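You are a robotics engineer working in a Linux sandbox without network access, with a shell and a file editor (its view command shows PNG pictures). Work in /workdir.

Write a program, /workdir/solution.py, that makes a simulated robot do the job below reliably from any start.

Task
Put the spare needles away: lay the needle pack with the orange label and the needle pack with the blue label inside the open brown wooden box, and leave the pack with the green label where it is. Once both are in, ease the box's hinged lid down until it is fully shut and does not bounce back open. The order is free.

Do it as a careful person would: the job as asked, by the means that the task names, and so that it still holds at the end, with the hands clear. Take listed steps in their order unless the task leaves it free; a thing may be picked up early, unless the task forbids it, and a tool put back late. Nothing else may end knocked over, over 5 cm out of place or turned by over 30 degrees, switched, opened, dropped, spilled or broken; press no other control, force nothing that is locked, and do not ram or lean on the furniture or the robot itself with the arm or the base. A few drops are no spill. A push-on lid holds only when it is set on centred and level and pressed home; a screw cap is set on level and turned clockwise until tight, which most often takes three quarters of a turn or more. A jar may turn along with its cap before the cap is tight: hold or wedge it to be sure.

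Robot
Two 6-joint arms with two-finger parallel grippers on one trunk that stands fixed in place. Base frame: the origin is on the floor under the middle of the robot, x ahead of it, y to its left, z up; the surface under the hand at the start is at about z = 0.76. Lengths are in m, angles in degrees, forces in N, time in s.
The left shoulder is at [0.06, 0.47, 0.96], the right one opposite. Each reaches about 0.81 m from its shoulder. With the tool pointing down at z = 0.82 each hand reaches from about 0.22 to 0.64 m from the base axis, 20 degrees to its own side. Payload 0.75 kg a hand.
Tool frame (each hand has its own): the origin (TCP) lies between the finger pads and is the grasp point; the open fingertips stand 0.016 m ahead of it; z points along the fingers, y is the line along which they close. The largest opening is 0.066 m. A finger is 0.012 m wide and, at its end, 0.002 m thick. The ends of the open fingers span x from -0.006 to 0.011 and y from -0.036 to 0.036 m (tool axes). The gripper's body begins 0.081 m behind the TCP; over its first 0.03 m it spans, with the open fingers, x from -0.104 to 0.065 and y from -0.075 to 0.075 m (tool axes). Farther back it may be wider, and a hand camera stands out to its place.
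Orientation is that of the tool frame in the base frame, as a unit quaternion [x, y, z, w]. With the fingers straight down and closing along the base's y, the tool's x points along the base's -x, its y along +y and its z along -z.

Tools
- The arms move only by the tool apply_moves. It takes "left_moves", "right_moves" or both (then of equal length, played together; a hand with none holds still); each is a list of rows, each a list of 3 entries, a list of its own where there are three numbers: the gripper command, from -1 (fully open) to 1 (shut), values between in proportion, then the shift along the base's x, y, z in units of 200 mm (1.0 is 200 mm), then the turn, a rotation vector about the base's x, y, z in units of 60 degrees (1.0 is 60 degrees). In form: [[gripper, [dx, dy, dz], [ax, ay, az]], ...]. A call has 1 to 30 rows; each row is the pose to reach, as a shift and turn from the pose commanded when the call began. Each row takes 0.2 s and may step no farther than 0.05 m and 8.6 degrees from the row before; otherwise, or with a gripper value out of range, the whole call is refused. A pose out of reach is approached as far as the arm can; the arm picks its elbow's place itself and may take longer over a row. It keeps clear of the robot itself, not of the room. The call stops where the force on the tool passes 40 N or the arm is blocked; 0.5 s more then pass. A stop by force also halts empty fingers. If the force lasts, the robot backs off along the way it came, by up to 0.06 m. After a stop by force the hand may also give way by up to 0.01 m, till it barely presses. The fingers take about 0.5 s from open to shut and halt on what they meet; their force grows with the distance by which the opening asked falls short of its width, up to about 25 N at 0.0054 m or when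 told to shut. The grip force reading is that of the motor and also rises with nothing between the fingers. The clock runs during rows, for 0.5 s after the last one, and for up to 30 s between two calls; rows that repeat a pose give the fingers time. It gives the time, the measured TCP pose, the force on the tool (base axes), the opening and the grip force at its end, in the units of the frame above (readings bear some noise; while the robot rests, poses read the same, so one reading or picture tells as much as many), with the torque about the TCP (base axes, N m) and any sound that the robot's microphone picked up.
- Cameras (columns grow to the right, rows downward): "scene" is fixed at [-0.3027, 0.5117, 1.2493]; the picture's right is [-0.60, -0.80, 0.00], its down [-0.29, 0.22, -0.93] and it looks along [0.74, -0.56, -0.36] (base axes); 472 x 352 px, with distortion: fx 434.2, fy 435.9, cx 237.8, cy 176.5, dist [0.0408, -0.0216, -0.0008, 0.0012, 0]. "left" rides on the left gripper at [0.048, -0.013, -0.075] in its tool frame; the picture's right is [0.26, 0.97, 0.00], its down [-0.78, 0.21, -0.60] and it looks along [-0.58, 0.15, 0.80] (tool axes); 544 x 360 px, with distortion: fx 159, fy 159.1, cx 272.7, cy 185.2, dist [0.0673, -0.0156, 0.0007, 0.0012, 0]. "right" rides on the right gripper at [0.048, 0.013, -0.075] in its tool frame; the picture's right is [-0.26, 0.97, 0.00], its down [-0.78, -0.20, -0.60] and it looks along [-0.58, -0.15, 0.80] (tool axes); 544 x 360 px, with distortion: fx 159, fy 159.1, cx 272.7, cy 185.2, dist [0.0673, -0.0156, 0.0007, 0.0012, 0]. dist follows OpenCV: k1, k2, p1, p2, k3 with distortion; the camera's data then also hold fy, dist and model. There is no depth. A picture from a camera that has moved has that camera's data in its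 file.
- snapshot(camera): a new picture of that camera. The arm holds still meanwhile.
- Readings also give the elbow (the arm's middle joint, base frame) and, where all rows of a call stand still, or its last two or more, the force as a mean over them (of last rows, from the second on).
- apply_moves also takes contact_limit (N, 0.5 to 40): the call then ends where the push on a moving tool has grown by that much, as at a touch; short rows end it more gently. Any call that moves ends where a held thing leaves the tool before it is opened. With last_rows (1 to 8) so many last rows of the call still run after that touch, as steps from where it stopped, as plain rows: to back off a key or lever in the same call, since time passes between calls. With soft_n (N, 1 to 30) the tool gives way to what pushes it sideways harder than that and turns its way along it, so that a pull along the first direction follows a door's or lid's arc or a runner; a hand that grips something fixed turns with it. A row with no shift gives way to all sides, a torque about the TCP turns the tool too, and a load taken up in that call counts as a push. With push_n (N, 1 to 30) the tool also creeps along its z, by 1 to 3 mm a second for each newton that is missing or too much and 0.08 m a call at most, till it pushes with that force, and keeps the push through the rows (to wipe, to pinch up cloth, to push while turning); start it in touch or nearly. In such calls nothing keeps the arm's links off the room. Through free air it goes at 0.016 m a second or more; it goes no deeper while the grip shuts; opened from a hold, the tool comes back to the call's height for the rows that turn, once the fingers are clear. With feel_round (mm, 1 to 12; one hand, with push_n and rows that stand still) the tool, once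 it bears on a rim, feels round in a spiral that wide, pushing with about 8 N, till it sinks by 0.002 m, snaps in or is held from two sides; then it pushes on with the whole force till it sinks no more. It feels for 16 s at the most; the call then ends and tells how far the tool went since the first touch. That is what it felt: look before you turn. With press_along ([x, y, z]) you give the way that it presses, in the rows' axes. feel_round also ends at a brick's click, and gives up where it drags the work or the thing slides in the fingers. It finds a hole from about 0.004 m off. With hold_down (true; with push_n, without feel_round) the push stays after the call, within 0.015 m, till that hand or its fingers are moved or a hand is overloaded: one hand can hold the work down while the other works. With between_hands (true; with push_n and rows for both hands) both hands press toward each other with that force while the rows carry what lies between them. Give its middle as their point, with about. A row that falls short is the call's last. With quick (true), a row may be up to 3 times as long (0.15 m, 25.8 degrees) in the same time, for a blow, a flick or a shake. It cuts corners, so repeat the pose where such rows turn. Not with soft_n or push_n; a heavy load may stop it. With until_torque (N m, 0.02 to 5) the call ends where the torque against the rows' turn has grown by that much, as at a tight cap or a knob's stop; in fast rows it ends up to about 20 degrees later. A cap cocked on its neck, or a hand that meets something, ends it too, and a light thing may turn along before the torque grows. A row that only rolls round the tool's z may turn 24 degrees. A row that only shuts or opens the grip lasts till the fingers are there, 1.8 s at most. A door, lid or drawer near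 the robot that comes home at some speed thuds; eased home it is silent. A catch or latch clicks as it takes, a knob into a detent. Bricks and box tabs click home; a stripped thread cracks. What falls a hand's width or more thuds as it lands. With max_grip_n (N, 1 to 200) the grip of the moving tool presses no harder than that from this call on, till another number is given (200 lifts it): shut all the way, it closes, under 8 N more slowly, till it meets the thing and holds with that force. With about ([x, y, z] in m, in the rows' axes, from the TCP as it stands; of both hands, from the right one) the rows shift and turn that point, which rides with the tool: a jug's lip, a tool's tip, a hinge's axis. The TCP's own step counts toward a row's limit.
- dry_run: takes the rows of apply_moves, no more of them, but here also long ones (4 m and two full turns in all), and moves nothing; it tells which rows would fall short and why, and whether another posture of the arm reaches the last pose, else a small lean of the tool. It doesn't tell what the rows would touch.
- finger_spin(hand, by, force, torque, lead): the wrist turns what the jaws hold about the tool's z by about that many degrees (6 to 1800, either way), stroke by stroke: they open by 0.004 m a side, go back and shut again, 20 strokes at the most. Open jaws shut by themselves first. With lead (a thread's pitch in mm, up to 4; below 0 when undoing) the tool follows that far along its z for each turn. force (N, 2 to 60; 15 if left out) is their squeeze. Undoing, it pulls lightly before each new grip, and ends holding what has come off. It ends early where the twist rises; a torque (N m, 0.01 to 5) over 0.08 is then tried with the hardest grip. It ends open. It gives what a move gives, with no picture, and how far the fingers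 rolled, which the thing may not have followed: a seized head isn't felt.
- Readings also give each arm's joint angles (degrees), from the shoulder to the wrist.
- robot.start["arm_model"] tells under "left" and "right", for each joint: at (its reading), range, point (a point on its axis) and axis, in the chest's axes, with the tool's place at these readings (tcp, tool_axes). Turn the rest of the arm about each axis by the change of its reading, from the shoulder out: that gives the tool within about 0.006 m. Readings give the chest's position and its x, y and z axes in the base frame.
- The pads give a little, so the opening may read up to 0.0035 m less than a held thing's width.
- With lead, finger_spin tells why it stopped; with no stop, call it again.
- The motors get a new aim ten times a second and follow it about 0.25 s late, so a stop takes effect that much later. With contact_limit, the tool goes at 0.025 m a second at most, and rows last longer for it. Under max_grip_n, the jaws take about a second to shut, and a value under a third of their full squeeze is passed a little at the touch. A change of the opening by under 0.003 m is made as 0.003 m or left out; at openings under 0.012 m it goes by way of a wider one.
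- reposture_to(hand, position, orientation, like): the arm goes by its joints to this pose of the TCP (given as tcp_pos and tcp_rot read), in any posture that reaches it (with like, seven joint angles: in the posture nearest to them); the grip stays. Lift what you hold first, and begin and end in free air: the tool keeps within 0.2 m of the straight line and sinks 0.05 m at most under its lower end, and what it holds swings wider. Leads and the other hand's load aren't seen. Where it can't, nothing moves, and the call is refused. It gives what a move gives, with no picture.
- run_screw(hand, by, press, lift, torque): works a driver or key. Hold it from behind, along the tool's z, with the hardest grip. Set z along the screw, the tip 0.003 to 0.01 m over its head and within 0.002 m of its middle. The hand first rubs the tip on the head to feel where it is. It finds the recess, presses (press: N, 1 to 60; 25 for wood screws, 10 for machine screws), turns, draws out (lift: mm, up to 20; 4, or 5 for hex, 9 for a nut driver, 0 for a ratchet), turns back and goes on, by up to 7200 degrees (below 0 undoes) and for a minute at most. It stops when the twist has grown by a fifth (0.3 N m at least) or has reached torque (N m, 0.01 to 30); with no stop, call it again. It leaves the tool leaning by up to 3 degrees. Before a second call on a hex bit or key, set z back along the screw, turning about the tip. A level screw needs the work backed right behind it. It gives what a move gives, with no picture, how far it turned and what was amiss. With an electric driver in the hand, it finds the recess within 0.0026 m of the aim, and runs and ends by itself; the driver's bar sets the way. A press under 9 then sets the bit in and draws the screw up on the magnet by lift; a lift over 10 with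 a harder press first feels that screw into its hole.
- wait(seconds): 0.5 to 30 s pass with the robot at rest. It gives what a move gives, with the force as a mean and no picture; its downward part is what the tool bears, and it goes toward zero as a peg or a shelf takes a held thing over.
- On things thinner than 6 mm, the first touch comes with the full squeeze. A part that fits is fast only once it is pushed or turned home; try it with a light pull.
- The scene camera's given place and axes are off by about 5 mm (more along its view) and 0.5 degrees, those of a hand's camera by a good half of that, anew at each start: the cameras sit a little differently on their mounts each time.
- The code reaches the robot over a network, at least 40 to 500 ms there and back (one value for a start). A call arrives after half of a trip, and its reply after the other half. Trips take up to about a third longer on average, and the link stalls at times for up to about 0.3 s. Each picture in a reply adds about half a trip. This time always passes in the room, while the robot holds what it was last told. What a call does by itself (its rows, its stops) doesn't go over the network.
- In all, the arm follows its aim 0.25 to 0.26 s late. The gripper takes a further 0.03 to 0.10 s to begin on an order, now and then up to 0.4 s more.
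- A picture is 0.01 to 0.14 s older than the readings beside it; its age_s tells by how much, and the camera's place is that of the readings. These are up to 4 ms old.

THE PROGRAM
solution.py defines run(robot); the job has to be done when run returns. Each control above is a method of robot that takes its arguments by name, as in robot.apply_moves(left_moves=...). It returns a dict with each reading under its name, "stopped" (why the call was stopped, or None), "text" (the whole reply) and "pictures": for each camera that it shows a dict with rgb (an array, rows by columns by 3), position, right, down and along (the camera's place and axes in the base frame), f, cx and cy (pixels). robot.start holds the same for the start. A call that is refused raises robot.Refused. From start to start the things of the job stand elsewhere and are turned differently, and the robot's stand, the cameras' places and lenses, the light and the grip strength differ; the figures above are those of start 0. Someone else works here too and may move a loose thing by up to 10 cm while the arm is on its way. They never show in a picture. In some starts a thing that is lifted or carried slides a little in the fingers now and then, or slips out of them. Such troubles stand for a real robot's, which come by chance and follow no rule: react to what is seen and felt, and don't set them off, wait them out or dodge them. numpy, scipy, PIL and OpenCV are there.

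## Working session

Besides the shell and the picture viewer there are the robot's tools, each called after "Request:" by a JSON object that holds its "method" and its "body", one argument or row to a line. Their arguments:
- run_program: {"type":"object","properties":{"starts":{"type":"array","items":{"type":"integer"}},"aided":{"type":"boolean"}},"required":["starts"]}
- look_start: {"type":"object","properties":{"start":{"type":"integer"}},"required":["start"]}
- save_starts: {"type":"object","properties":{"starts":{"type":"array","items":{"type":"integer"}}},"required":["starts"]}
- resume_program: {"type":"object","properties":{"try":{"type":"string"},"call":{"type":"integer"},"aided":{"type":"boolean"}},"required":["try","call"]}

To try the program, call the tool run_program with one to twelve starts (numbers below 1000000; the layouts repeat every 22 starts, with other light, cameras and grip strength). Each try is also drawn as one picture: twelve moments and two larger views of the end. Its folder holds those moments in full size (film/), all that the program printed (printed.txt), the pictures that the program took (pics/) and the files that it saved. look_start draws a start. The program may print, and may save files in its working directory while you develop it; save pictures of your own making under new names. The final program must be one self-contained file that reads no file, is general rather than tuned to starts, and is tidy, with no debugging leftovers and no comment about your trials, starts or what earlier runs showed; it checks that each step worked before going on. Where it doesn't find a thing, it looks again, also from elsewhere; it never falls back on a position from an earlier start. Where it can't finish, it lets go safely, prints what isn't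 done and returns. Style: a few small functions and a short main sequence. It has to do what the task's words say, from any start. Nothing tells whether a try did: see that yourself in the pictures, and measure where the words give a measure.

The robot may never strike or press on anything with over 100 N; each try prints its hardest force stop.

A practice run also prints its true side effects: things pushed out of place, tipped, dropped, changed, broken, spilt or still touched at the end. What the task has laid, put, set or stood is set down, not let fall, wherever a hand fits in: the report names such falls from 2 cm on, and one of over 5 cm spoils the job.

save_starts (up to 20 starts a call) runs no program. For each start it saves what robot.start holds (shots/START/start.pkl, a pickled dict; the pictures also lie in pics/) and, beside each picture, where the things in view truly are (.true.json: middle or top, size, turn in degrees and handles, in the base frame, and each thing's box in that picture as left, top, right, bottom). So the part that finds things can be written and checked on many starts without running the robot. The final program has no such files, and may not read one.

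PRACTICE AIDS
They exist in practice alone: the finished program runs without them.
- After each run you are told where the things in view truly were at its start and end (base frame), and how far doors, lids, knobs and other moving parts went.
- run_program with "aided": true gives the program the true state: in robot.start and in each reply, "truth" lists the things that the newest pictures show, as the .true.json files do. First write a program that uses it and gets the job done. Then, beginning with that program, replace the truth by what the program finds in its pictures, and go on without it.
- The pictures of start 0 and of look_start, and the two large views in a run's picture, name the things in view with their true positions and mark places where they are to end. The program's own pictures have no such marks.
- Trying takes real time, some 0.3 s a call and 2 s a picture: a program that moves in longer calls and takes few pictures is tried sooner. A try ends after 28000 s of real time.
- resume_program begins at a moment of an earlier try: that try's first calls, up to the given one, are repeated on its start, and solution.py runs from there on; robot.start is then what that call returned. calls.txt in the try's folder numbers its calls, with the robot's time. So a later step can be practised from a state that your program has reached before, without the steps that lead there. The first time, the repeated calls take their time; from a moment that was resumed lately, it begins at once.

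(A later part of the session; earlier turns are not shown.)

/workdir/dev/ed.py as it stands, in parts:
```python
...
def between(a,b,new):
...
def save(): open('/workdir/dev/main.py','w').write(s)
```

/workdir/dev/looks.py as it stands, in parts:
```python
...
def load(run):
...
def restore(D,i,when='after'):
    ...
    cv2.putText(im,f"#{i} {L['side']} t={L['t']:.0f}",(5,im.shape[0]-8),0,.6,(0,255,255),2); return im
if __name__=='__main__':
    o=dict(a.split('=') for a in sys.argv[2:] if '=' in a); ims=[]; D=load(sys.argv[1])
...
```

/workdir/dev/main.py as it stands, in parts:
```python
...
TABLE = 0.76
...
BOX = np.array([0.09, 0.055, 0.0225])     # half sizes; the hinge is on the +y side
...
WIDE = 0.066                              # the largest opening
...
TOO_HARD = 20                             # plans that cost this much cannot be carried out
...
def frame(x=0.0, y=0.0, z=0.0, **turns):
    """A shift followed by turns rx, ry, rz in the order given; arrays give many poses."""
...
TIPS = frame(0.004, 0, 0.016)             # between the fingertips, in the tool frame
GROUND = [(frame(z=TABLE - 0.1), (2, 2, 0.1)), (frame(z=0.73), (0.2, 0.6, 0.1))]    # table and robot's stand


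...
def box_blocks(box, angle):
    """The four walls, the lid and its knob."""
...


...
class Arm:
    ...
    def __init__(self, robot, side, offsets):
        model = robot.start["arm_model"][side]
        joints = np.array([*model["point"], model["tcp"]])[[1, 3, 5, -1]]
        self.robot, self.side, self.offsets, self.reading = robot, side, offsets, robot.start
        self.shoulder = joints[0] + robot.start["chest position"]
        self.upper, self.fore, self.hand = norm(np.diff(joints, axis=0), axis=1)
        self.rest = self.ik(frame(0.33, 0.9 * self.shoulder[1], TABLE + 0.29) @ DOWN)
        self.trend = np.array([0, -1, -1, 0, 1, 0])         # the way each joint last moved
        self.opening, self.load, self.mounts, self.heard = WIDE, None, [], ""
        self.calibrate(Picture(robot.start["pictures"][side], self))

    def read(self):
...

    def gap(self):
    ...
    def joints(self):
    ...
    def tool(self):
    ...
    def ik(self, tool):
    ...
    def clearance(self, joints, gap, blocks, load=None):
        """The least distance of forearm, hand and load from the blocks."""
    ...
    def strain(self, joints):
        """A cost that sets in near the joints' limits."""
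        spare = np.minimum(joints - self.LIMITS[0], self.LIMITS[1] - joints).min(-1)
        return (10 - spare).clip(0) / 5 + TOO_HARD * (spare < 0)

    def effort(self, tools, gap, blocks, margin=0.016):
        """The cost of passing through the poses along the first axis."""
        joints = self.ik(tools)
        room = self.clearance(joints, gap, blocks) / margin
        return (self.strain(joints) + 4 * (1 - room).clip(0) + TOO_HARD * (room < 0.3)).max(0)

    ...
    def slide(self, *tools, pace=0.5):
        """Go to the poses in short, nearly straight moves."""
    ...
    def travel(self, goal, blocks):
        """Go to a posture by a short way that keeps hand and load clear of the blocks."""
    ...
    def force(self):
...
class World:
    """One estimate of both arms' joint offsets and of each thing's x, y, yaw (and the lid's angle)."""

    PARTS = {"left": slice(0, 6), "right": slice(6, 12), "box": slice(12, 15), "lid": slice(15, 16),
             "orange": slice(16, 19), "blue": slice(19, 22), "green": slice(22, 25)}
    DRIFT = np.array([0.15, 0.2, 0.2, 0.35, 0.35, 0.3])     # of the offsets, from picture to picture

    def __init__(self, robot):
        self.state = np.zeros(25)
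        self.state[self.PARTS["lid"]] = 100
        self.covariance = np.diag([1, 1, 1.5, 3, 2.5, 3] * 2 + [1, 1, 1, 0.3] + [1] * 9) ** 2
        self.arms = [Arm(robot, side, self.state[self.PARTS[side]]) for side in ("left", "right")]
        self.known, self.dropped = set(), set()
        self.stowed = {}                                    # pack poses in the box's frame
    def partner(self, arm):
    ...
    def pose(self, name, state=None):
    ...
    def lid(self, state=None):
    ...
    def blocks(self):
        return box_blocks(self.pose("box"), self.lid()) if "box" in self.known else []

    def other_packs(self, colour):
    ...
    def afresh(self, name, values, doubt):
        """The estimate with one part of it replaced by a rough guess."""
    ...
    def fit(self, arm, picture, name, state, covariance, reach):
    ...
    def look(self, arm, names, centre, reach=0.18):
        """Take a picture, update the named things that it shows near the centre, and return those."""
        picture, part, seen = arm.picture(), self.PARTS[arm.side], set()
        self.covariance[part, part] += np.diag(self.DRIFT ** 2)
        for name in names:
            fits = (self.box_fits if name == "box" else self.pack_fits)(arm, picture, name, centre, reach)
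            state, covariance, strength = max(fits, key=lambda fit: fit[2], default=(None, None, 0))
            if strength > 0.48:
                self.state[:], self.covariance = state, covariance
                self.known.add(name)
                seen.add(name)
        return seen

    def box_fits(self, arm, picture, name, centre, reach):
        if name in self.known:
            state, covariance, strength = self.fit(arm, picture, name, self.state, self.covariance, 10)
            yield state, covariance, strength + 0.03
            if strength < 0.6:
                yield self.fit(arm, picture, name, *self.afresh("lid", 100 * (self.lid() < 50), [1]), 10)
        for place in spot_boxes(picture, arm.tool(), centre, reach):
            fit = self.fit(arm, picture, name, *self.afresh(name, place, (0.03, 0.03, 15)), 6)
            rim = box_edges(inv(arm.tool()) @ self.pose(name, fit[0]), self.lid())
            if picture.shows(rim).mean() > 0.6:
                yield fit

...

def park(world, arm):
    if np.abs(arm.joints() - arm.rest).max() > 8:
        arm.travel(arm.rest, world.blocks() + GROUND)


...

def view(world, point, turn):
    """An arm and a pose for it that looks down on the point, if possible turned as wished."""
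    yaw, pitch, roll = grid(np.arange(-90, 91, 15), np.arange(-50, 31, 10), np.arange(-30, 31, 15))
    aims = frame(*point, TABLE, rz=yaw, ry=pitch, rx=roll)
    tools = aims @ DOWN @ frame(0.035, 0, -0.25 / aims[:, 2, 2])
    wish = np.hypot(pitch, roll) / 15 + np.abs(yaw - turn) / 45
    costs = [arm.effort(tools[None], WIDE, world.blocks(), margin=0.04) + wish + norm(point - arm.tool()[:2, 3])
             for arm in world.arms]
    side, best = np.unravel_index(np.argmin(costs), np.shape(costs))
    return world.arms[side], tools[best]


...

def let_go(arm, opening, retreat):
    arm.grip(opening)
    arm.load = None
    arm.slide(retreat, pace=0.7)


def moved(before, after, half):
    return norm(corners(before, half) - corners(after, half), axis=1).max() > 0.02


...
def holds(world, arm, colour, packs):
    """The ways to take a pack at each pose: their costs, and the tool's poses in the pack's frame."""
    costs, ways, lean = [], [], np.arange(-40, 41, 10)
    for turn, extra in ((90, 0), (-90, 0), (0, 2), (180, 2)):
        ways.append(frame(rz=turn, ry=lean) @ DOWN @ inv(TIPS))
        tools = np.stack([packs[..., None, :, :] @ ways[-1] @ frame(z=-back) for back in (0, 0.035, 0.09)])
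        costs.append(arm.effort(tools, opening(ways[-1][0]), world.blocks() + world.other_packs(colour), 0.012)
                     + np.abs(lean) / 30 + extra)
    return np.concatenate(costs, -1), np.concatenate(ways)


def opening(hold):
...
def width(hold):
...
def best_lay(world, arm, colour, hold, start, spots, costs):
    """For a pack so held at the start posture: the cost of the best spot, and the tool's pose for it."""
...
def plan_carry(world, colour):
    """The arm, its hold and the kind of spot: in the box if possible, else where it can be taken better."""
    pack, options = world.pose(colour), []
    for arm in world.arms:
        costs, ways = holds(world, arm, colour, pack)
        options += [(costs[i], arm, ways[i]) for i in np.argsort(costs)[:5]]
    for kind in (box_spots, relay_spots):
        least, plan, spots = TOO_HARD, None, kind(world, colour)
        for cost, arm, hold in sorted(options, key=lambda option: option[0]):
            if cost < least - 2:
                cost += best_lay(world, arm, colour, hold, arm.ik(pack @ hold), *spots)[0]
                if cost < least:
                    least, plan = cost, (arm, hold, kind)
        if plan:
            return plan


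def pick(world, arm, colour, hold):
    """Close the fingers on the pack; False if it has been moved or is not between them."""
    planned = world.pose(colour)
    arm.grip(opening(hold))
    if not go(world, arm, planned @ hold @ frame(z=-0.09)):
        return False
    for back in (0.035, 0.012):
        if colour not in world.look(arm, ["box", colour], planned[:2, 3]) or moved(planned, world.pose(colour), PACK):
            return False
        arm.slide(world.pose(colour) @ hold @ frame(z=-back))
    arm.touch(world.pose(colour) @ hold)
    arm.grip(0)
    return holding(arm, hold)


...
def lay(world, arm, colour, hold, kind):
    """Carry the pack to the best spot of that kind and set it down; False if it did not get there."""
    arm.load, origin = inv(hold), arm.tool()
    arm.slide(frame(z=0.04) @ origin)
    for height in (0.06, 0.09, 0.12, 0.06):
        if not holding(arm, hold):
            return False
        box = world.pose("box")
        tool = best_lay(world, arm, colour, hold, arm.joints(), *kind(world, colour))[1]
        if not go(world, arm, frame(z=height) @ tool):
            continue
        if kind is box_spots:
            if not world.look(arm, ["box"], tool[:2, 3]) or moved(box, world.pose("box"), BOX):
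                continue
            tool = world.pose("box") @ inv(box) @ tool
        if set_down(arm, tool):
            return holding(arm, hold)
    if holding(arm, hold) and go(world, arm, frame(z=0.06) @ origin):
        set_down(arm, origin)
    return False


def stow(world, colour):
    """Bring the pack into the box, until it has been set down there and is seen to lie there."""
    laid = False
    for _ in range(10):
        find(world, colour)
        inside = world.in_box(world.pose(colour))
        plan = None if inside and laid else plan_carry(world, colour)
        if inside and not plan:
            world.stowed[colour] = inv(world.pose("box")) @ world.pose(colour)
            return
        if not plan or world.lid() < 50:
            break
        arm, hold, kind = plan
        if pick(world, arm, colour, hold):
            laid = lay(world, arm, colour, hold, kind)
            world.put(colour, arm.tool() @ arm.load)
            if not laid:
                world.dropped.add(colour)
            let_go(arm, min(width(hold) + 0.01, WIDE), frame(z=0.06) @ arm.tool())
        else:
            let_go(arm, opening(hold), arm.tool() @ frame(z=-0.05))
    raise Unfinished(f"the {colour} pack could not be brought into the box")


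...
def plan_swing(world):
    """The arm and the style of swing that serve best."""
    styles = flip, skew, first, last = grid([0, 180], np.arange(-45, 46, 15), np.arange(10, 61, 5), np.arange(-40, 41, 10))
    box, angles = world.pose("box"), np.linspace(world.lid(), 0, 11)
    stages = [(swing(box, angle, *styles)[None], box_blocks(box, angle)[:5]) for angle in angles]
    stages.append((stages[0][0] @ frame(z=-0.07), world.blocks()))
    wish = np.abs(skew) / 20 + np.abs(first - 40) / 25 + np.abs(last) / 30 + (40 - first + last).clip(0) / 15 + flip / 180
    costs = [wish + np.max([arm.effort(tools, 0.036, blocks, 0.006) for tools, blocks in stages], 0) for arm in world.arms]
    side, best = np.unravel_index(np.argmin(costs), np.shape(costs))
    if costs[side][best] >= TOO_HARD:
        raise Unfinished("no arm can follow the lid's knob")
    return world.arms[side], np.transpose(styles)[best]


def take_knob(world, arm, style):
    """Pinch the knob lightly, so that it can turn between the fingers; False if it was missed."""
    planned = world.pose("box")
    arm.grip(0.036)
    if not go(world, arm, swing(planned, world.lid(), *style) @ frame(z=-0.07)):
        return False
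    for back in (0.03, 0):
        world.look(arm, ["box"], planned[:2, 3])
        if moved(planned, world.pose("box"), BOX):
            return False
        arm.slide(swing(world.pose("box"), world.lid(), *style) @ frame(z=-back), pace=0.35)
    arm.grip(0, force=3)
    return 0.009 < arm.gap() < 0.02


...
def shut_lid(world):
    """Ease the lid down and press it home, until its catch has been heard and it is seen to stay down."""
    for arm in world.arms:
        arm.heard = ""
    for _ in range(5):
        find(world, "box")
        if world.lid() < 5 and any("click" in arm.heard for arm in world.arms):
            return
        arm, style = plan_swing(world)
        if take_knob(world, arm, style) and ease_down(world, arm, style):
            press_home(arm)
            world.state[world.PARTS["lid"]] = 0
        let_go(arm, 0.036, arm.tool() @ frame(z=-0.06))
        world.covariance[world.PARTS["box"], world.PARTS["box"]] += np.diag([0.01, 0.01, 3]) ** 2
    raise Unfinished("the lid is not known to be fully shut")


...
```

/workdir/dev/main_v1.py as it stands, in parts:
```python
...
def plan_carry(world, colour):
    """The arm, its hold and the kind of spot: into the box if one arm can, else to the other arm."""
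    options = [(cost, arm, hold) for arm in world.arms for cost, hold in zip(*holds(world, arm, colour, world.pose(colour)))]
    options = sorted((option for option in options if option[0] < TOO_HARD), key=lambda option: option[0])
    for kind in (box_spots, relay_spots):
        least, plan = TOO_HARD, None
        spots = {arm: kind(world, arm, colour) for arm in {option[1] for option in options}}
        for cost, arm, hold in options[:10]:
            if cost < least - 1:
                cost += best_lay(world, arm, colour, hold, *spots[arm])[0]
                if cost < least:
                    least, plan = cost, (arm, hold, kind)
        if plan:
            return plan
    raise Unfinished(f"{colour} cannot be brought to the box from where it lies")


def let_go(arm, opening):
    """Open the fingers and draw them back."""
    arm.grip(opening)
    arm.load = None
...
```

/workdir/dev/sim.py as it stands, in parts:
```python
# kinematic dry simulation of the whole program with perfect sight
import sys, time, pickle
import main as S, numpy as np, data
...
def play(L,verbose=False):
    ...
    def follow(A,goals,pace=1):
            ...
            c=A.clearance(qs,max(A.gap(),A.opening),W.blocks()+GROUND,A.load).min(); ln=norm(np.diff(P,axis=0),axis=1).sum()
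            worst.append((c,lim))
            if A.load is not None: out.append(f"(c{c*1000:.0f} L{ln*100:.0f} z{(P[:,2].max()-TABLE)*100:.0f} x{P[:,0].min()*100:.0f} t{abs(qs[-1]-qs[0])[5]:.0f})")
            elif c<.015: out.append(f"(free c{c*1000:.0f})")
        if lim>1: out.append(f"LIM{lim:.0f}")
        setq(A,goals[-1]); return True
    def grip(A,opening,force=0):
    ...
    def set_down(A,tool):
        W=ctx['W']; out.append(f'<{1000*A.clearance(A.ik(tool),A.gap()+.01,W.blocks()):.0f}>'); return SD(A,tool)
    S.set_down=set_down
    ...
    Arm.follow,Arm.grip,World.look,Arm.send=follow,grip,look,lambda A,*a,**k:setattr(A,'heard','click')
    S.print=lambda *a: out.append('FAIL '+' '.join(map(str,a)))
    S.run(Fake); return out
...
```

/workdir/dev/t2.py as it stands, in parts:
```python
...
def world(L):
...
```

View /workdir/dev/a.png

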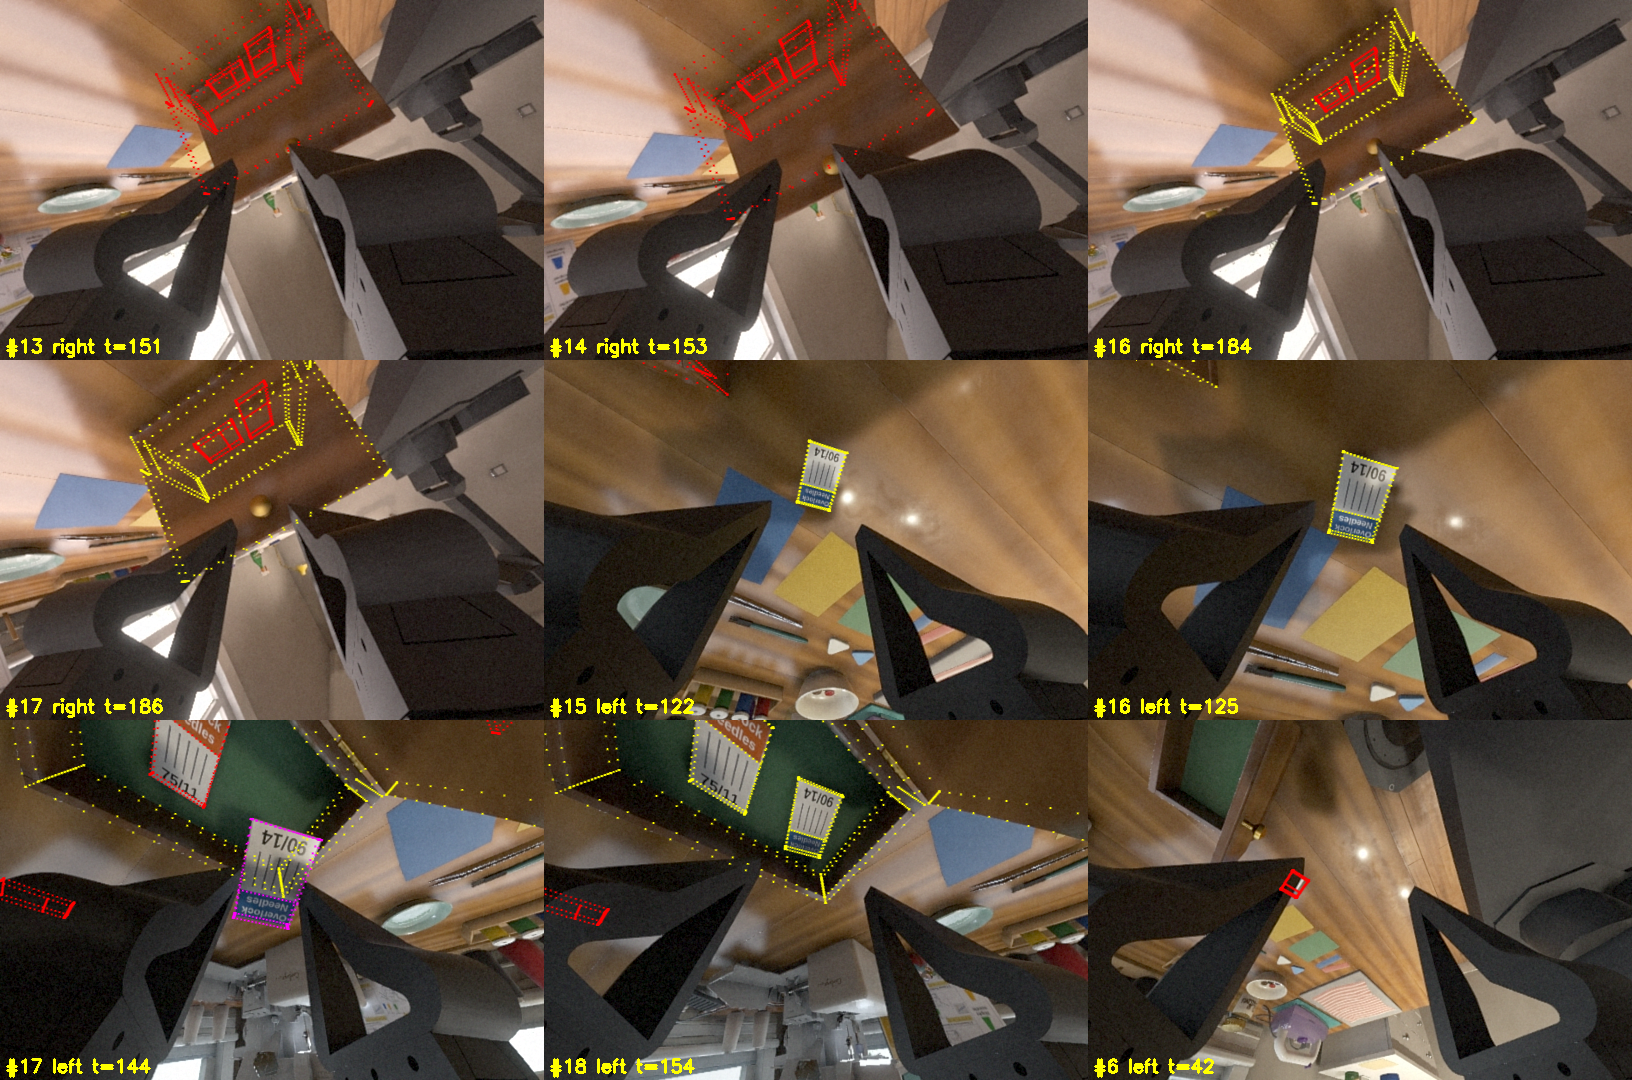

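```bash
cd /workdir && export OMP_NUM_THREADS=1 OPENBLAS_NUM_THREADS=1 && cat > dev/offs.py <<'E'
import sys, glob
from looks import *
np.set_printoptions(precision=1,suppress=True,linewidth=200,floatmode='fixed')
for run in sys.argv[1:]:
  for f in sorted(glob.glob(f'runs/{run}*/log.pkl')):
    D=pickle.load(open(f,'rb')); print(f)
    for side in ('left','right'):
        for i,L in enumerate(D['log']):
            if L['side']!=side: continue
            W,A,P,L=restore(D,i); q=A.ik(A.read())
            z=A.read()[:3,2]; rad=A.read()[:2,3]-A.shoulder[:2]; rad/=norm(rad)
            print(f"{i:3d}{side[0]}",'q',np.round(q).astype(int),'off',A.offsets,'lean %4.0f %4.0f'%(np.degrees(np.arcsin(z[:2]@rad)),np.degrees(np.arcsin(np.cross(rad,z[:2])))),'Frad %5.1f'%(A.force()[:2]@rad),''.join(n[0] if n!='box' else 'X' for n in sorted(L['seen'])))
E
python3 dev/offs.py 012 2>/dev/null
```

```text
runs/012_start0/log.pkl
  0l q [-53  20  79   0  82 -53] off [ 0.0 -0.1 -0.2 -0.5  2.2  0.0] lean   -1   -0 Frad  16.7 bX
  1l q [-54  36  53   0  89 -54] off [ 0.2 -0.2 -0.2 -0.5  2.3  1.8] lean    2    0 Frad -24.1 bXgo
  3l q [-78  64  40  28  60 -68] off [ 0.7  0.2 -0.6 -0.6  2.8  1.9] lean   21   22 Frad  -8.6 Xo
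  4l q [-76  66  45  30  52 -70] off [ 0.7  0.2 -0.5 -0.8  2.8  1.9] lean   22   21 Frad   6.8 Xo
  5l q [ -50   49   61    2   67 -127] off [ 1.0  0.1 -0.7 -1.2  2.5  2.4] lean    3    2 Frad  -4.1 X
  6l q [-53  40  47   0  91 -54] off [ 0.8  0.0 -0.7 -0.9  2.3  2.4] lean    2    0 Frad  -2.2 bXgo
  7l q [-46  13  85   1  79 -48] off [ 0.8  0.5 -1.2 -0.6  2.7  2.4] lean    2    1 Frad  18.4 bX
  8l q [-42  27  96   1  54 -81] off [ 0.9  0.4 -1.0 -0.8  2.7  2.3] lean    2    1 Frad   3.3 bX
  9l q [-42  34  99   1  45 -80] off [ 0.9  0.4 -1.0 -0.9  2.7  2.3] lean    2    0 Frad   5.1 bX
 10l q [ -55   42   77    2   59 -131] off [ 1.1  0.1 -0.6 -1.5  2.5  2.8] lean    2    1 Frad -18.8 X
 11l q [-58  30  63   1  85 -60] off [ 0.9  0.0 -0.9 -1.0  2.4  2.7] lean    2    1 Frad -16.0 bXo
 12l q [-55  37  52   1  89 -57] off [ 0.8  0.0 -0.7 -0.9  2.2  2.2] lean    2    1 Frad -24.4 bXgo
 15l q [-55  37  53   1  89 -56] off [ 0.8  0.1 -0.7 -0.9  2.2  2.2] lean    1    1 Frad -24.6 bXgo
 18l q [-54  37  52   0  89 -56] off [ 0.4  0.1 -1.1 -0.7  2.5  1.6] lean    1    0 Frad -23.9 Xg
  2r q [57 22 75  0 83 58] off [ 1.5 -0.5 -1.6 -5.2  2.0  0.0] lean   -0    0 Frad -16.2 bXgo
 13r q [ 36  26 104  84  37 -92] off [ 2.2 -0.4 -2.1 -5.2  2.8  1.6] lean   45   26 Frad   3.6 
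 14r q [ 40  30 101  88  34 -94] off [ 2.2 -0.4 -2.1 -5.2  2.8  1.6] lean   46   24 Frad -14.4 
 16r q [ 37  25 105  84  37 -92] off [ 1.6  0.4 -0.7 -5.5  0.2  1.7] lean   45   26 Frad   3.2 X
 17r q [ 41  30  99  89  36 -95] off [ 2.2 -0.3  0.2 -5.6 -0.9  2.9] lean   47   26 Frad -13.3 X
runs/012_start12/log.pkl
  0l q [-54  21  79   0  82 -54] off [-0.0 -0.0 -0.1  0.3  0.2  0.2] lean   -2   -0 Frad  19.5 b
  3l q [-13  19  79   0  82 -13] off [-0.1  0.1  0.1  1.4  1.0  0.1] lean    0   -0 Frad -15.8 b
  5l q [  8 -18 115  -2  81   8] off [-0.1  0.1  0.1  1.4  1.0  0.1] lean    2   -2 Frad  12.9 
  6l q [-54  24  73  -2  83 -99] off [-0.1  0.1  0.1  1.4  1.0  0.1] lean    1   -2 Frad -16.5 
 14l q [-37  41  45  -1  93 -37] off [ 0.0 -0.2 -0.1  0.2  2.6  2.3] lean    1   -1 Frad -25.6 bX
 15l q [-32  60  39  -8  84 -52] off [ 0.1  0.0 -0.1  0.2  2.5  2.4] lean   -3   -8 Frad -18.0 b
 16l q [-33  62  48  -8  75 -52] off [-0.1 -0.0 -0.1  0.0  2.5  2.5] lean   -4   -8 Frad   5.8 bX
 17l q [-54  69  23   8  75  -3] off [-0.2  0.2 -0.7  0.0  2.4  1.8] lean   13    7 Frad   3.1 X
 18l q [-54  69  23   9  75  -4] off [-0.3  0.2 -0.8  0.3  2.6  1.7] lean   12    8 Frad -34.8 bXo
 19l q [-63  48  41   7  85 -49] off [-0.3  0.5 -1.6  0.5  3.6  1.9] lean    6    7 Frad  14.6 bXgo
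 20l q [-37  15 111 -70  26  89] off [-0.1 -0.6  0.3  0.3  2.0  1.3] lean   45  -17 Frad  16.2 X
 21l q [-41  22 107 -79  22  97] off [-0.2 -0.5  0.3  0.3  2.0  1.2] lean   47  -15 Frad -14.2 X
 22l q [-64  49  33   9  90 -49] off [-0.2 -0.5  0.3  0.4  2.1  1.2] lean    8    8 Frad  -2.6 Xg
  1r q [54 19 79  0 82 54] off [ 0.0 -0.5 -0.7 -0.0  0.6  0.2] lean    0    0 Frad -15.5 go
  2r q [13 19 80  0 82 13] off [ 0.2 -0.1 -0.3 -1.4  1.0  0.1] lean   -1    0 Frad  -0.4 o
  4r q [ -9 -17 115   1  81  -8] off [ 0.3 -0.1 -0.3 -1.6  1.0  0.2] lean    1    1 Frad  12.4 g
  7r q [50 17 82  2 81  5] off [ 0.2  0.1 -0.2 -1.2  1.5  0.1] lean    0    2 Frad -15.8 Xg
  8r q [64 44 41 -8 89 63] off [ 0.6 -0.2 -0.4 -1.2  2.1  4.1] lean    6   -7 Frad -26.0 Xg
  9r q [34 34 59  1 86 31] off [ 0.7 -0.1  0.1 -1.3  2.1  5.4] lean    1    1 Frad  20.0 Xgo
 10r q [ 31  43  69   1  66 104] off [ 0.7  0.0  0.1 -1.2  2.0  5.4] lean    2    1 Frad  -4.5 o
 11r q [ 31  49  71   1  59 104] off [ 0.6 -0.0  0.1 -1.0  2.0  5.4] lean    2    1 Frad   3.8 o
 12r q [ 50  51  59  10  62 115] off [ 0.5 -0.2  0.3 -1.5  1.9  5.4] lean    9    8 Frad -16.9 X
 13r q [ 56  50  29   2 100  52] off [ 0.3 -0.4  0.1 -0.7  2.2  5.1] lean    2    2 Frad -31.9 Xgo
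runs/012_start3/log.pkl
  0l q [-53  21  79   0  82 -53] off [ 0.0 -0.4 -0.6  0.2 -0.9 -0.0] lean   -2   -0 Frad   1.5 bXo
  1l q [-58  40  50   8  87 -58] off [-0.3 -0.4 -0.4  0.1 -1.0 -1.4] lean    4    8 Frad -20.5 bXo
  6l q [-52  47  36   0  98 -52] off [-0.4 -0.5 -0.3 -0.3 -0.8 -1.1] lean   -2   -0 Frad -24.1 bXo
  7l q [-22 -10 110   0  81 -21] off [-0.5 -0.6 -0.2 -0.1 -0.9 -1.8] lean   -1    0 Frad  11.5 bX
  8l q [-22   9 122   0  50  58] off [-0.1 -0.7  0.2 -0.6 -1.5 -1.5] lean   -2    0 Frad   1.2 bX
  9l q [-22  19 125   1  38  59] off [-0.1 -0.4  0.2 -0.8 -2.1 -1.1] lean   -2    0 Frad   1.5 bX
 10l q [-48  67  32  10  79  27] off [-0.2 -0.3  0.2 -0.9 -1.7 -1.4] lean    3   10 Frad -23.7 X
 11l q [-54  48  35  10  94 -53] off [-0.0 -0.5  0.0 -0.5 -1.5 -1.4] lean    4   10 Frad   2.6 bXo
 12l q [-58  39  51   9  87 -57] off [-0.1 -0.6 -0.1 -0.5 -1.4 -1.4] lean    4    9 Frad  25.3 bXo
 13l q [-16  27  93 -58  63 107] off [ 0.1 -0.6  0.1 -0.2 -1.5 -1.4] lean   24  -41 Frad  14.9 X
 14l q [-21  31  94 -62  57 109] off [ 0.2 -0.2 -0.0 -0.5 -1.4 -1.4] lean   27  -39 Frad  -4.0 X
 15l q [-59  43  45  11  91 -57] off [ 0.2 -0.3 -0.2 -0.2 -1.3 -1.5] lean    2   11 Frad   6.7 X
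  2r q [51 25 70 -1 85 50] off [-0.1  0.6  0.0 -1.7  0.5  2.6] lean    0   -0 Frad -16.2 Xgo
  3r q [48 36 81  1 62 23] off [ 0.1 -0.2  0.4 -2.4  0.1  2.8] lean    1    1 Frad   1.5 Xo
  4r q [46 43 82  2 54 20] off [ 0.1 -0.0  0.0 -2.2  0.2  3.0] lean    0    2 Frad   2.7 Xo
  5r q [ 52  63  37  16  64 -44] off [ 0.0  0.0 -0.3 -1.9  1.3  3.1] lean   17   13 Frad -27.6 X
runs/012_start5/log.pkl
  0l q [-53  20  79  -1  82 -53] off [0.0 0.0 0.0 0.0 0.0 0.0] lean   -0   -1 Frad  -5.5 
  1r q [54 20 78  0 83 54] off [ 0.1 -0.2 -0.3 -0.7  0.0  0.1] lean   -0   -0 Frad -16.8 b
  2r q [13 19 80  1 82 12] off [ 0.8 -0.1 -0.1 -5.2  1.7 -1.3] lean   -1    1 Frad  18.6 Xgo
  3r q [ 4 36 55  4 77  6] off [ 0.6 -0.4  0.1 -5.2  2.0 -2.5] lean   12    4 Frad -22.4 bX
  4r q [-19  12  89   5  78 -16] off [ 0.6 -0.2 -0.2 -5.1  1.6 -2.4] lean    2    5 Frad  17.0 Xgo
  5r q [-16  29  94   4  55   1] off [ 0.6 -0.0 -0.2 -4.9  1.5 -2.3] lean    2    4 Frad  -0.8 Xo
  6r q [-16  34  98   5  46   0] off [ 0.6 -0.0 -0.3 -5.0  1.6 -2.3] lean    2    3 Frad   4.7 o
  7r q [  7  65  34   5  79 -27] off [ 0.3  0.0 -0.3 -4.8  1.8 -2.7] lean    2    5 Frad -29.9 X
  8r q [ 9 32 60  2 76 13] off [ 0.6 -0.0 -0.2 -5.3  1.5 -2.8] lean   12    2 Frad  24.6 bXo
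  9r q [12 45 41 18 79 14] off [ 0.7  0.0 -0.4 -5.4  1.7 -2.8] lean   16   16 Frad -28.6 bXo
 10r q [  29   55   57  -19   45 -127] off [ 0.5  0.6 -0.7 -5.5  2.0 -2.9] lean   25  -12 Frad   5.6 bX
 11r q [  27   64   49  -18   42 -129] off [ 0.4  0.7 -0.9 -5.6  2.1 -3.1] lean   26  -10 Frad -24.4 bX
 12r q [  8  66  30 -14  74 -43] off [ 0.4  0.4 -0.8 -5.0  1.6 -3.1] lean   11  -13 Frad -31.0 X
 13r q [ 2 41 46  3 82  6] off [ 0.4  0.6 -1.0 -5.1  1.7 -3.2] lean   11    3 Frad  27.1 bX
 14r q [ 4 36 55  4 77  8] off [ 0.5  0.6 -1.4 -5.1  2.3 -3.0] lean   12    4 Frad  26.2 bXo
 15r q [ -27   25  105   85   50 -115] off [ 0.3 -0.0 -0.6 -4.9  1.5 -2.7] lean   42   35 Frad   7.8 X
 16r q [ -22   30  102   90   47 -119] off [ 0.2  0.1 -0.6 -4.7  1.6 -2.8] lean   44   33 Frad -14.0 X
 17r q [ 5 37 53  3 79  8] off [ 0.2 -0.0 -0.6 -4.8  1.7 -2.8] lean   11    3 Frad  25.9 X
```

```bash
cd /workdir && export OMP_NUM_THREADS=1 OPENBLAS_NUM_THREADS=1 && cp dev/main.py dev/main_v3.py && python3 - <<'E'
import sys; sys.path.insert(0,'dev'); from ed import *
rep("""        return (self.strain(joints) + 4 * (1 - room).clip(0) + TOO_HARD * (room < 0.3)).max(0)""",
"""        return (self.strain(joints) + 10 * (1 - room).clip(0) ** 2 + TOO_HARD * (room < 0.3)).max(0)""")
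rep('''        """A cost that sets in near the joints' limits."""
        spare = np.minimum(joints - self.LIMITS[0], self.LIMITS[1] - joints).min(-1)
        return (10 - spare).clip(0) / 5 + TOO_HARD * (spare < 0)''',
'''        """A cost that sets in near the joints' limits, and where the elbow is nearly straight."""
        spare = np.minimum(joints - self.LIMITS[0], self.LIMITS[1] - joints).min(-1)
        return (10 - spare).clip(0) / 5 + (45 - joints[..., 2]).clip(0) / 10 + TOO_HARD * (spare < 0)''')
save()
E
sed -i "s|out.append(f'<{1000\*A.clearance(A.ik(tool),A.gap()+.01,W.blocks()):.0f}>')|out.append(f'<{1000*A.clearance(A.ik(tool),A.gap()+.01,W.blocks()):.0f} e{A.ik(tool)[2]:.0f}>')|" dev/sim.py && time python3 dev/sim.py | sed 's/ L[0-9]* z[0-9]* x[0-9]* t[0-9]*//g'
```

```text
0 13s o:lX40 (free c13) (c-3) <16 e73> b:l10 (c28) <10 e85> lid r [ 0  0 40 40]
1 10s o:r0 (c28) <18 e44> b:l10 (c27) <16 e46> lid l [ 0  0 40  0]
2 10s o:l20 (c29) <18 e78> b:l0 (c29) <18 e90> lid l [  0   0  35 -10]
3 11s o:r0 (c28) <13 e43> b:l10 (c27) <17 e50> lid l [ 0  0 50 10]
4 24s o:r0 (c28) <18 e82> b:l0 RELAY (c45) <54 e89> b:r40 (free c4) (c23) <12 e68> lid r [  0 -30  25 -20]
5 12s o:r0 (c17) <6 e34> b:rX30 (c25) <13 e33> lid r [ 0  0 60 30]
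6 10s o:r0 (c15) <18 e71> b:l0 (c29) <12 e61> lid r [ 0  0 40  0]
7 12s o:r10 (c27) <16 e77> b:l0 (c30) <18 e64> lid r [ 0 30 40  0]
8 12s o:r0 (c29) <18 e55> b:l10 (c27) <16 e39> lid l [ 0  0 60 20]
9 12s o:r0 (c18) <18 e44> b:l0 (c28) <18 e88> lid l [  0 -15  40   0]
10 10s o:r0 (c28) <18 e64> b:l10 (c29) <16 e44> lid l [  0 -15  50  10]
11 10s o:r0 (c28) <13 e48> b:l10 (c11) <16 e66> lid l [ 0  0 40  0]
12 11s o:r0 (c28) <18 e60> b:lX0 (c13) <6 e33> lid l [ 0  0 40 30]
13 9s o:r0 (c28) <18 e44> b:l0 (c25) <18 e86> lid l [  0 -15  35 -10]
14 21s o:r10 (c25) <16 e69> b:l0 RELAY (c44) <63 e72> b:r40 (free c12) (c22) <20 e50> lid r [ 0  0 40  0]
15 12s o:r10 (c12) <16 e34> b:l0 (c27) <13 e71> lid r [ 0  0 60 20]
16 24s o:r0 RELAY (c32) <20 e68> o:l0 (c22) <18 e111> b:l0 (c20) <14 e112> lid l [180   0  15 -20]
17 12s o:lX30 (free c13) (c16) <14 e66> b:l10 (c29) <10 e55> lid l [ 0  0 40  0]
18 11s o:r10 (c29) <16 e37> b:l0 (c21) <12 e83> lid l [180 -45  25 -20]
19 11s o:r0 (c19) <8 e44> b:l10 (c29) <13 e78> lid r [ 0  0 60 20]
20 11s o:r0 (c17) <5 e45> b:l0 (c30) <14 e67> lid l [ 0  0 40  0]
21 11s o:r10 (c16) <16 e76> b:l0 (c29) <12 e37> lid r [ 0 15 40  0]
real	2m26.559s
user	4m29.611s
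sys	0m9.284s
```

```bash
cd /workdir && export OMP_NUM_THREADS=1 OPENBLAS_NUM_THREADS=1 && python3 - <<'E'
s=open('dev/sim.py').read()
s=s.replace("            worst.append((c,lim))\n","            worst.append((c,lim))\n            if os.environ.get('V') and c<.016: out.append('\\n   '+str(np.int32(1000*A.clearance(qs,max(A.gap(),A.opening),W.blocks()+GROUND,A.load))[::2].tolist())+f' {np.int32(qs[0]).tolist()}->{np.int32(qs[-1]).tolist()}\\n')\n")
s=s.replace("import sys, time, pickle","import sys, time, pickle, os")
open('dev/sim.py','w').write(s)
E
V=1 python3 dev/sim.py 0 4 11 12 15 17| sed 's/ L[0-9]* z[0-9]* x[0-9]* t[0-9]*//g'
```

```text
0 13s o:lX40 
   [237, 236, 234, 232, 230, 228, 226, 225, 224, 223, 222, 220, 213, 195, 178, 161, 144, 129, 117, 97, 71, 55, 32, 24, 26, 28, 32, 35, 31, 24] [-11, -4, 97, 0, 86, -8]->[-82, 57, 59, 45, 51, 93]
 (free c13) 
   [-2, 28, 29, 34, 30, 38, 41, 34, 30, 27, 27, 29, 32, 37, 42, 41, 36, 33, 30, 28, 28, 28, 30, 32, 33, 32, 31, 32, 32, 34] [-76, 65, 46, 42, 52, 96]->[-42, 45, 71, -21, 54, -106]
 (c-3) <16 e73> b:l10 (c28) <10 e85> lid r [ 0  0 40 40]
4 23s o:r0 (c28) <18 e82> b:l0 RELAY (c45) <54 e89> b:r40 
   [238, 240, 242, 244, 245, 246, 248, 250, 252, 254, 247, 241, 234, 227, 212, 197, 182, 168, 154, 142, 132, 127, 126, 129, 119, 83, 49, 29, 24, 3] [11, -4, 97, 0, 86, 10]->[75, 52, 67, -42, 33, 66]
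 (free c4) (c23) <12 e68> lid r [  0 -30  25 -20]
11 9s o:r0 (c28) <13 e48> b:l10 
   [10, 23, 42, 38, 42, 54, 54, 40, 30, 28, 29, 28, 28, 29, 34, 36, 31, 30, 29, 29, 29, 29, 29, 29, 29, 29, 29, 30, 30, 30] [-32, 24, 111, -11, 35, -129]->[-52, 49, 64, 4, 75, 24]
 (c11) <16 e66> lid l [ 0  0 40  0]
12 11s o:r0 (c28) <18 e60> b:lX0 
   [13, 25, 30, 34, 42, 52, 54, 50, 45, 41, 36, 31, 29, 30, 31, 32, 31, 30, 31, 31, 33, 36, 40, 45, 43, 45, 47, 41, 25, 16] [-36, 56, 55, 0, 68, 33]->[-56, 67, 28, 17, 69, 9]
 (c13) <6 e33> lid l [ 0  0 40 30]
15 12s o:r10 
   [11, 23, 39, 57, 75, 94, 96, 84, 74, 63, 51, 40, 31, 26, 27, 29, 27, 26, 27, 29, 29, 26, 26, 30, 28, 27, 28, 29, 30, 31] [44, 40, 85, 10, 48, 114]->[64, 66, 31, -8, 87, -53]
 (c12) <16 e34> b:l0 (c27) <13 e71> lid r [ 0  0 60 20]
17 12s o:lX30 
   [209, 200, 190, 179, 169, 159, 150, 142, 135, 127, 120, 114, 107, 102, 98, 97, 99, 101, 102, 102, 101, 99, 96, 93, 81, 61, 43, 30, 25, 13] [-11, -4, 97, 0, 86, -7]->[-74, 53, 59, 26, 46, 124]
 (free c13) (c16) <14 e66> b:l10 (c29) <10 e55> lid l [ 0  0 40  0]
```

```bash
cd /workdir && export OMP_NUM_THREADS=1 OPENBLAS_NUM_THREADS=1 && python3 - <<'E'
import sys; sys.path.insert(0,'dev'); from ed import *
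rep("""        room = self.clearance(joints, gap, blocks) / margin
""","""        room = (self.clearance(joints, gap, blocks).T / margin).T
""")
rep('''        """The cost of passing through the poses along the first axis."""''','''        """The cost of passing through the poses along the first axis, with that much room wanted at each."""''')
rep("""        costs.append(arm.effort(tools, opening(ways[-1][0]), world.blocks() + world.other_packs(colour), 0.012)
                     + np.abs(lean) / 30 + extra)""","""        costs.append(arm.effort(tools, opening(ways[-1][0]), blocks, (0.012, 0.016, 0.028)) + np.abs(lean) / 30 + extra)""")
rep("""    costs, ways, lean = [], [], np.arange(-40, 41, 10)
""","""    costs, ways, lean, blocks = [], [], np.arange(-40, 41, 10), world.blocks() + world.other_packs(colour)
""")
between("    for kind in (box_spots, relay_spots):","def pick(",'''    least, plan = TOO_HARD, None
    for kind in (box_spots, relay_spots):
        spots = kind(world, colour)
        for cost, arm, hold in sorted(options, key=lambda option: option[0]):
            if cost < least - 2:
                cost += best_lay(world, arm, colour, hold, arm.ik(pack @ hold), *spots)[0]
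                if cost < least:
                    least, plan = cost, (arm, hold, kind)
        print('cost', kind.__name__[0], round(least,1))
        if least < 9:
            break
    return plan


''')
between("def let_go(","def moved(",'''def back_off(world, arm, length):
    """Move straight up, or back along the fingers, whichever leaves more room."""
    tools = np.stack([frame(z=length) @ arm.tool(), arm.tool() @ frame(z=-length)])
    arm.slide(tools[np.argmax(arm.clearance(arm.ik(tools), arm.gap(), world.blocks(), arm.load))], pace=0.6)


def let_go(world, arm, opening):
    arm.grip(opening)
    arm.load = None
    back_off(world, arm, 0.06)


''')
rep("    arm.slide(frame(z=0.04) @ origin)\n","    back_off(world, arm, 0.04)\n")
rep("let_go(arm, min(width(hold) + 0.01, WIDE), frame(z=0.06) @ arm.tool())","let_go(world, arm, min(width(hold) + 0.01, WIDE))")
rep("let_go(arm, opening(hold), arm.tool() @ frame(z=-0.05))","let_go(world, arm, opening(hold))")
rep("let_go(arm, 0.036, arm.tool() @ frame(z=-0.06))","let_go(world, arm, 0.036)")
save()
s=open('dev/sim.py').read()
s=s.replace("out.append('FAIL '+' '.join(map(str,a)))","out.append(a[1]+str(a[2]) if a[0]=='cost' else 'FAIL '+' '.join(map(str,a)))")
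open('dev/sim.py','w').write(s)
E
python3 dev/sim.py | sed 's/ L[0-9]* z[0-9]* x[0-9]* t[0-9]*//g'
```

```text
0 13s b9.0 o:lX40 (free c13) (c-3) <16 e73> b5.7 b:l10 (c28) <10 e85> lid r [ 0  0 40 40]
1 10s b2.5 o:r0 (c28) <18 e44> b2.4 b:l10 (c27) <16 e46> lid l [ 0  0 40  0]
2 10s b3.9 o:l20 (c29) <18 e78> b2.0 b:l0 (c29) <18 e90> lid l [  0   0  35 -10]
3 11s b4.2 o:r0 (c28) <13 e43> b4.5 b:l10 (c27) <17 e50> lid l [ 0  0 50 10]
4 24s b2.3 o:r0 (c28) <18 e82> b20 r6.2 b:l0 RELAY (c45) <54 e89> b6.8 b:r30 (free c14) (c21) <11 e68> lid r [  0 -30  25 -20]
5 16s b6.7 o:r0 (c17) <6 e34> b12.2 r12.2 b:rX30 (c25) <13 e33> lid r [ 0  0 60 30]
6 9s b2.2 o:r0 (c15) <18 e71> b3.4 b:l0 (c29) <12 e61> lid r [ 0  0 40  0]
7 12s b2.9 o:r10 (c28) <16 e77> b2.8 b:l0 (c30) <18 e64> lid r [ 0 30 40  0]
8 12s b2.6 o:r0 (c29) <18 e55> b3.5 b:l10 (c27) <16 e39> lid l [ 0  0 60 20]
9 11s b3.1 o:r0 (c18) <18 e44> b2.1 b:l0 (c28) <18 e88> lid l [  0 -15  40   0]
10 10s b2.1 o:r0 (c28) <18 e64> b3.0 b:l10 (c28) <16 e44> lid l [  0 -15  50  10]
11 9s b3.5 o:r0 (c28) <13 e48> b3.2 b:l10 (c16) <16 e66> lid l [ 0  0 40  0]
12 24s b1.9 o:r0 (c28) <18 e60> b14.1 r12.9 b:l10 RELAY (c26) <13 e46> b3.0 b:r10 (c28) <13 e48> lid l [ 0  0 40 30]
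13 10s b3.3 o:r0 (c28) <18 e44> b2.2 b:l0 (c25) <18 e86> lid l [  0 -15  35 -10]
14 21s b3.1 o:r10 (c26) <16 e69> b20 r8.2 b:l0 RELAY (c44) <63 e72> b8.9 b:r40 (free c12) (c22) <20 e50> lid r [ 0  0 40  0]
15 11s b5.6 o:r20 (c27) <13 e40> b3.4 b:l0 (c28) <12 e81> lid r [ 0  0 60 20]
16 23s b20 r6.2 o:r0 RELAY (c32) <20 e68> b4.3 o:l0 (c22) <18 e111> b3.1 b:l0 (c20) <14 e112> lid l [180   0  15 -20]
17 14s b8.5 o:lX30 (free c13) (c26) <16 e71> b6.4 b:l0 (c17) <6 e86> lid l [ 0  0 40  0]
18 12s b4.0 o:r10 (c29) <16 e37> b3.8 b:l0 (c21) <12 e83> lid l [180 -45  25 -20]
19 9s b5.1 o:r0 (c19) <8 e44> b3.2 b:l10 (c28) <13 e78> lid r [ 0  0 60 20]
20 10s b8.6 o:r0 (c17) <5 e45> b3.7 b:l0 (c30) <14 e67> lid l [ 0  0 40  0]
21 10s b2.0 o:r10 (c11) <16 e76> b4.4 b:l0 (c29) <12 e37> lid r [ 0 15 40  0]
```

```bash
cd /workdir && export OMP_NUM_THREADS=1 OPENBLAS_NUM_THREADS=1 && python3 - <<'E'
import sys; sys.path.insert(0,'dev'); from ed import *
rep("""GROUND = [(frame(z=TABLE - 0.1), (2, 2, 0.1)), (frame(z=0.73), (0.2, 0.6, 0.1))]    # table and robot's stand
""","""GROUND = [(frame(z=TABLE - 0.1), (2, 2, 0.1))]
STAND = [(frame(z=0.73), (0.2, 0.6, 0.1))]    # the robot's own
""")
rep("""        return box_blocks(self.pose("box"), self.lid()) if "box" in self.known else []""","""        return STAND + (box_blocks(self.pose("box"), self.lid()) if "box" in self.known else [])""")
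rep("box_blocks(box, angle)[:5]) for angle","STAND + box_blocks(box, angle)[:5]) for angle")
save()
E
V=1 python3 dev/sim.py 0 4 14 16 17 18 20 21 | sed 's/ L[0-9]* z[0-9]* x[0-9]* t[0-9]*//g'
```

```text
0 23s b9.5 r5.8 o:r10 RELAY (c40) <37 e97> b5.8 o:l20 (c27) <20 e65> b2.1 b:l0 (c28) <18 e81> lid r [ 0  0 40 40]
4 24s b2.3 o:r0 (c28) <18 e82> b20 r6.2 b:l0 RELAY (c45) <54 e89> b6.8 b:r30 
   [238, 240, 241, 242, 242, 242, 243, 244, 244, 238, 228, 219, 210, 194, 176, 157, 139, 120, 102, 86, 73, 67, 69, 65, 54, 37, 28, 26, 26, 13] [11, -4, 97, 0, 86, 10]->[72, 56, 52, -21, 46, 44]
 (free c14) (c21) <11 e68> lid r [  0 -30  25 -20]
14 23s b6.1 o:r10 (c25) <16 e69> b20 r8.2 b:l0 RELAY (c44) <63 e72> b8.9 b:r40 
   [233, 222, 212, 201, 190, 178, 168, 160, 151, 142, 133, 124, 116, 107, 99, 93, 90, 87, 82, 77, 71, 64, 59, 57, 47, 31, 27, 28, 26, 11] [11, -4, 97, 0, 86, 7]->[72, 59, 55, -43, 45, -105]
 (free c12) (c22) <20 e50> lid r [ 0  0 40  0]
16 25s b20 r6.2 o:r0 RELAY (c32) <20 e68> b4.3 o:l0 (c22) <18 e111> b4.7 b:l10 (c23) <12 e110> lid l [180   0  15 -20]
17 14s b8.5 o:lX30 
   [209, 200, 190, 179, 169, 159, 150, 143, 136, 131, 126, 122, 119, 118, 117, 117, 120, 122, 123, 122, 121, 118, 114, 110, 99, 79, 55, 39, 25, 12] [-11, -4, 97, 0, 86, -10]->[-73, 54, 57, 25, 47, -54]
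 (free c13) (c26) <16 e71> b6.4 b:l0 (c17) <6 e86> lid l [ 0  0 40  0]
18 12s b4.0 o:r10 (c29) <16 e37> b3.8 b:l0 (c21) <12 e83> lid l [180 -45  25 -20]
20 11s b8.6 o:r0 (c17) <5 e45> b3.7 b:l0 (c30) <14 e67> lid l [ 0  0 40  0]
21 12s b2.7 o:r10 (c20) <16 e76> b4.4 b:l0 (c29) <12 e37> lid r [ 0 15 40  0]
```

```bash
cd /workdir && export OMP_NUM_THREADS=1 OPENBLAS_NUM_THREADS=1 && python3 - <<'E'
import sys; sys.path.insert(0,'dev'); from ed import *
rep("        print('cost', kind.__name__[0], round(least,1))\n","")
rep("""        self.covariance[part, part] += np.diag(self.DRIFT ** 2)
""","""        change, arm.looked_from = np.abs(arm.joints() - arm.looked_from).max(), arm.joints()
        self.covariance[part, part] += np.diag(self.DRIFT ** 2) * (1 + change / 15)
""")
rep("""# of the offsets, from picture to picture""","""# of the offsets, per picture and per 15 degrees moved""")
rep("""        self.opening, self.load, self.mounts, self.heard = WIDE, None, [], ""
""","""        self.opening, self.load, self.mounts, self.heard, self.looked_from = WIDE, None, [], "", self.rest
""")
rep("""            if strength < 0.6:
""","""            if strength < 0.6:
                yield self.fit(arm, picture, name, *self.afresh(name, self.state[self.PARTS[name]], (0.02, 0.02, 8)), 20)
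""")
rep("""        world.look(arm, ["box"], planned[:2, 3])
        if moved(planned, world.pose("box"), BOX):
""","""        if not world.look(arm, ["box"], planned[:2, 3]) or moved(planned, world.pose("box"), BOX):
""")
between("def park(","def view(",'''def reach(world, arm, joints):
    """Travel to the posture. The friction of an outstretched arm can read as a push, so go on after a stop."""
    for _ in range(3):
        if arm.travel(joints, world.blocks() + GROUND):
            return True
        if "force" not in (arm.reading["stopped"] or ""):
            break
    return False


def park(world, arm):
    if np.abs(arm.joints() - arm.rest).max() > 8:
        reach(world, arm, arm.rest)


def go(world, arm, tool):
    """Travel to the pose with the other arm out of the way."""
    park(world, world.partner(arm))
    return reach(world, arm, arm.ik(tool))


''')
rep("def reach(world","def assume(world"); rep("reach(world, arm,","assume(world, arm,")
save()
E
cat > dev/replay.py <<'E'
# python3 dev/replay.py RUN i j ...: repeat looks with the present code
import sys
from looks import *
def replay(D,i,change=None):
    W,A,P,L=restore(D,i,'before'); A.picture=lambda: P; fits=[]; fit=W.fit
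    def spy(*a): r=fit(*a); fits.append(f"{a[2]}:{r[2]:.2f}"); return r
    W.fit=spy
    prev=[j for j in range(i) if D['log'][j]['side']==L['side']]
    if prev: A.looked_from=restore(D,prev[-1])[1].joints()
    if change: change(W)
    seen=W.look(A,L['names'],L['centre'],0.35 if len(L['names'])>2 else 0.18); return W,A,P,L,seen,fits
if __name__=='__main__':
    D=load(sys.argv[1])
    for i in sys.argv[2:]:
        W,A,P,L,seen,fits=replay(D,int(i)); print(i,fits,seen,W.state[12:16].round(3),A.offsets.round(1))
E
python3 dev/replay.py 012_start0 13 14 16; grep -h "stopped\b" runs/012_start12/log.txt | head -3; python3 - <<'E'
import pickle
D=pickle.load(open('/workdir/runs/012_start12/log.pkl','rb')); print(repr(D['log'][18]['reading']['stopped']))
E
```

```text
13 ['box:0.71'] {'box'} [ 3.78000e-01  7.80000e-02 -1.94971e+02  9.94940e+01] [ 1.6  0.2 -0.5 -5.9 -0.1  2.4]
14 ['box:0.39', 'box:0.50', 'box:0.25'] {'box'} [ 3.63000e-01  9.20000e-02 -1.91761e+02  9.95260e+01] [ 2.6 -0.9 -0.8 -5.6  1.8  2.8]
16 ['box:0.40', 'box:0.73', 'box:0.25'] {'box'} [ 3.62000e-01  8.30000e-02 -1.91238e+02  9.96010e+01] [ 2.5  0.1 -0.4 -6.4  0.7  2.2]
      TEXT stopped in row 3 (left hand): the force on the tool passed its limit at 40 N (the readings are from after the stop); the commanded pose is now the measured one
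'stopped in row 3 (left hand): the force on the tool passed its limit at 40 N (the readings are from after the stop); the commanded pose is now the measured one'
```

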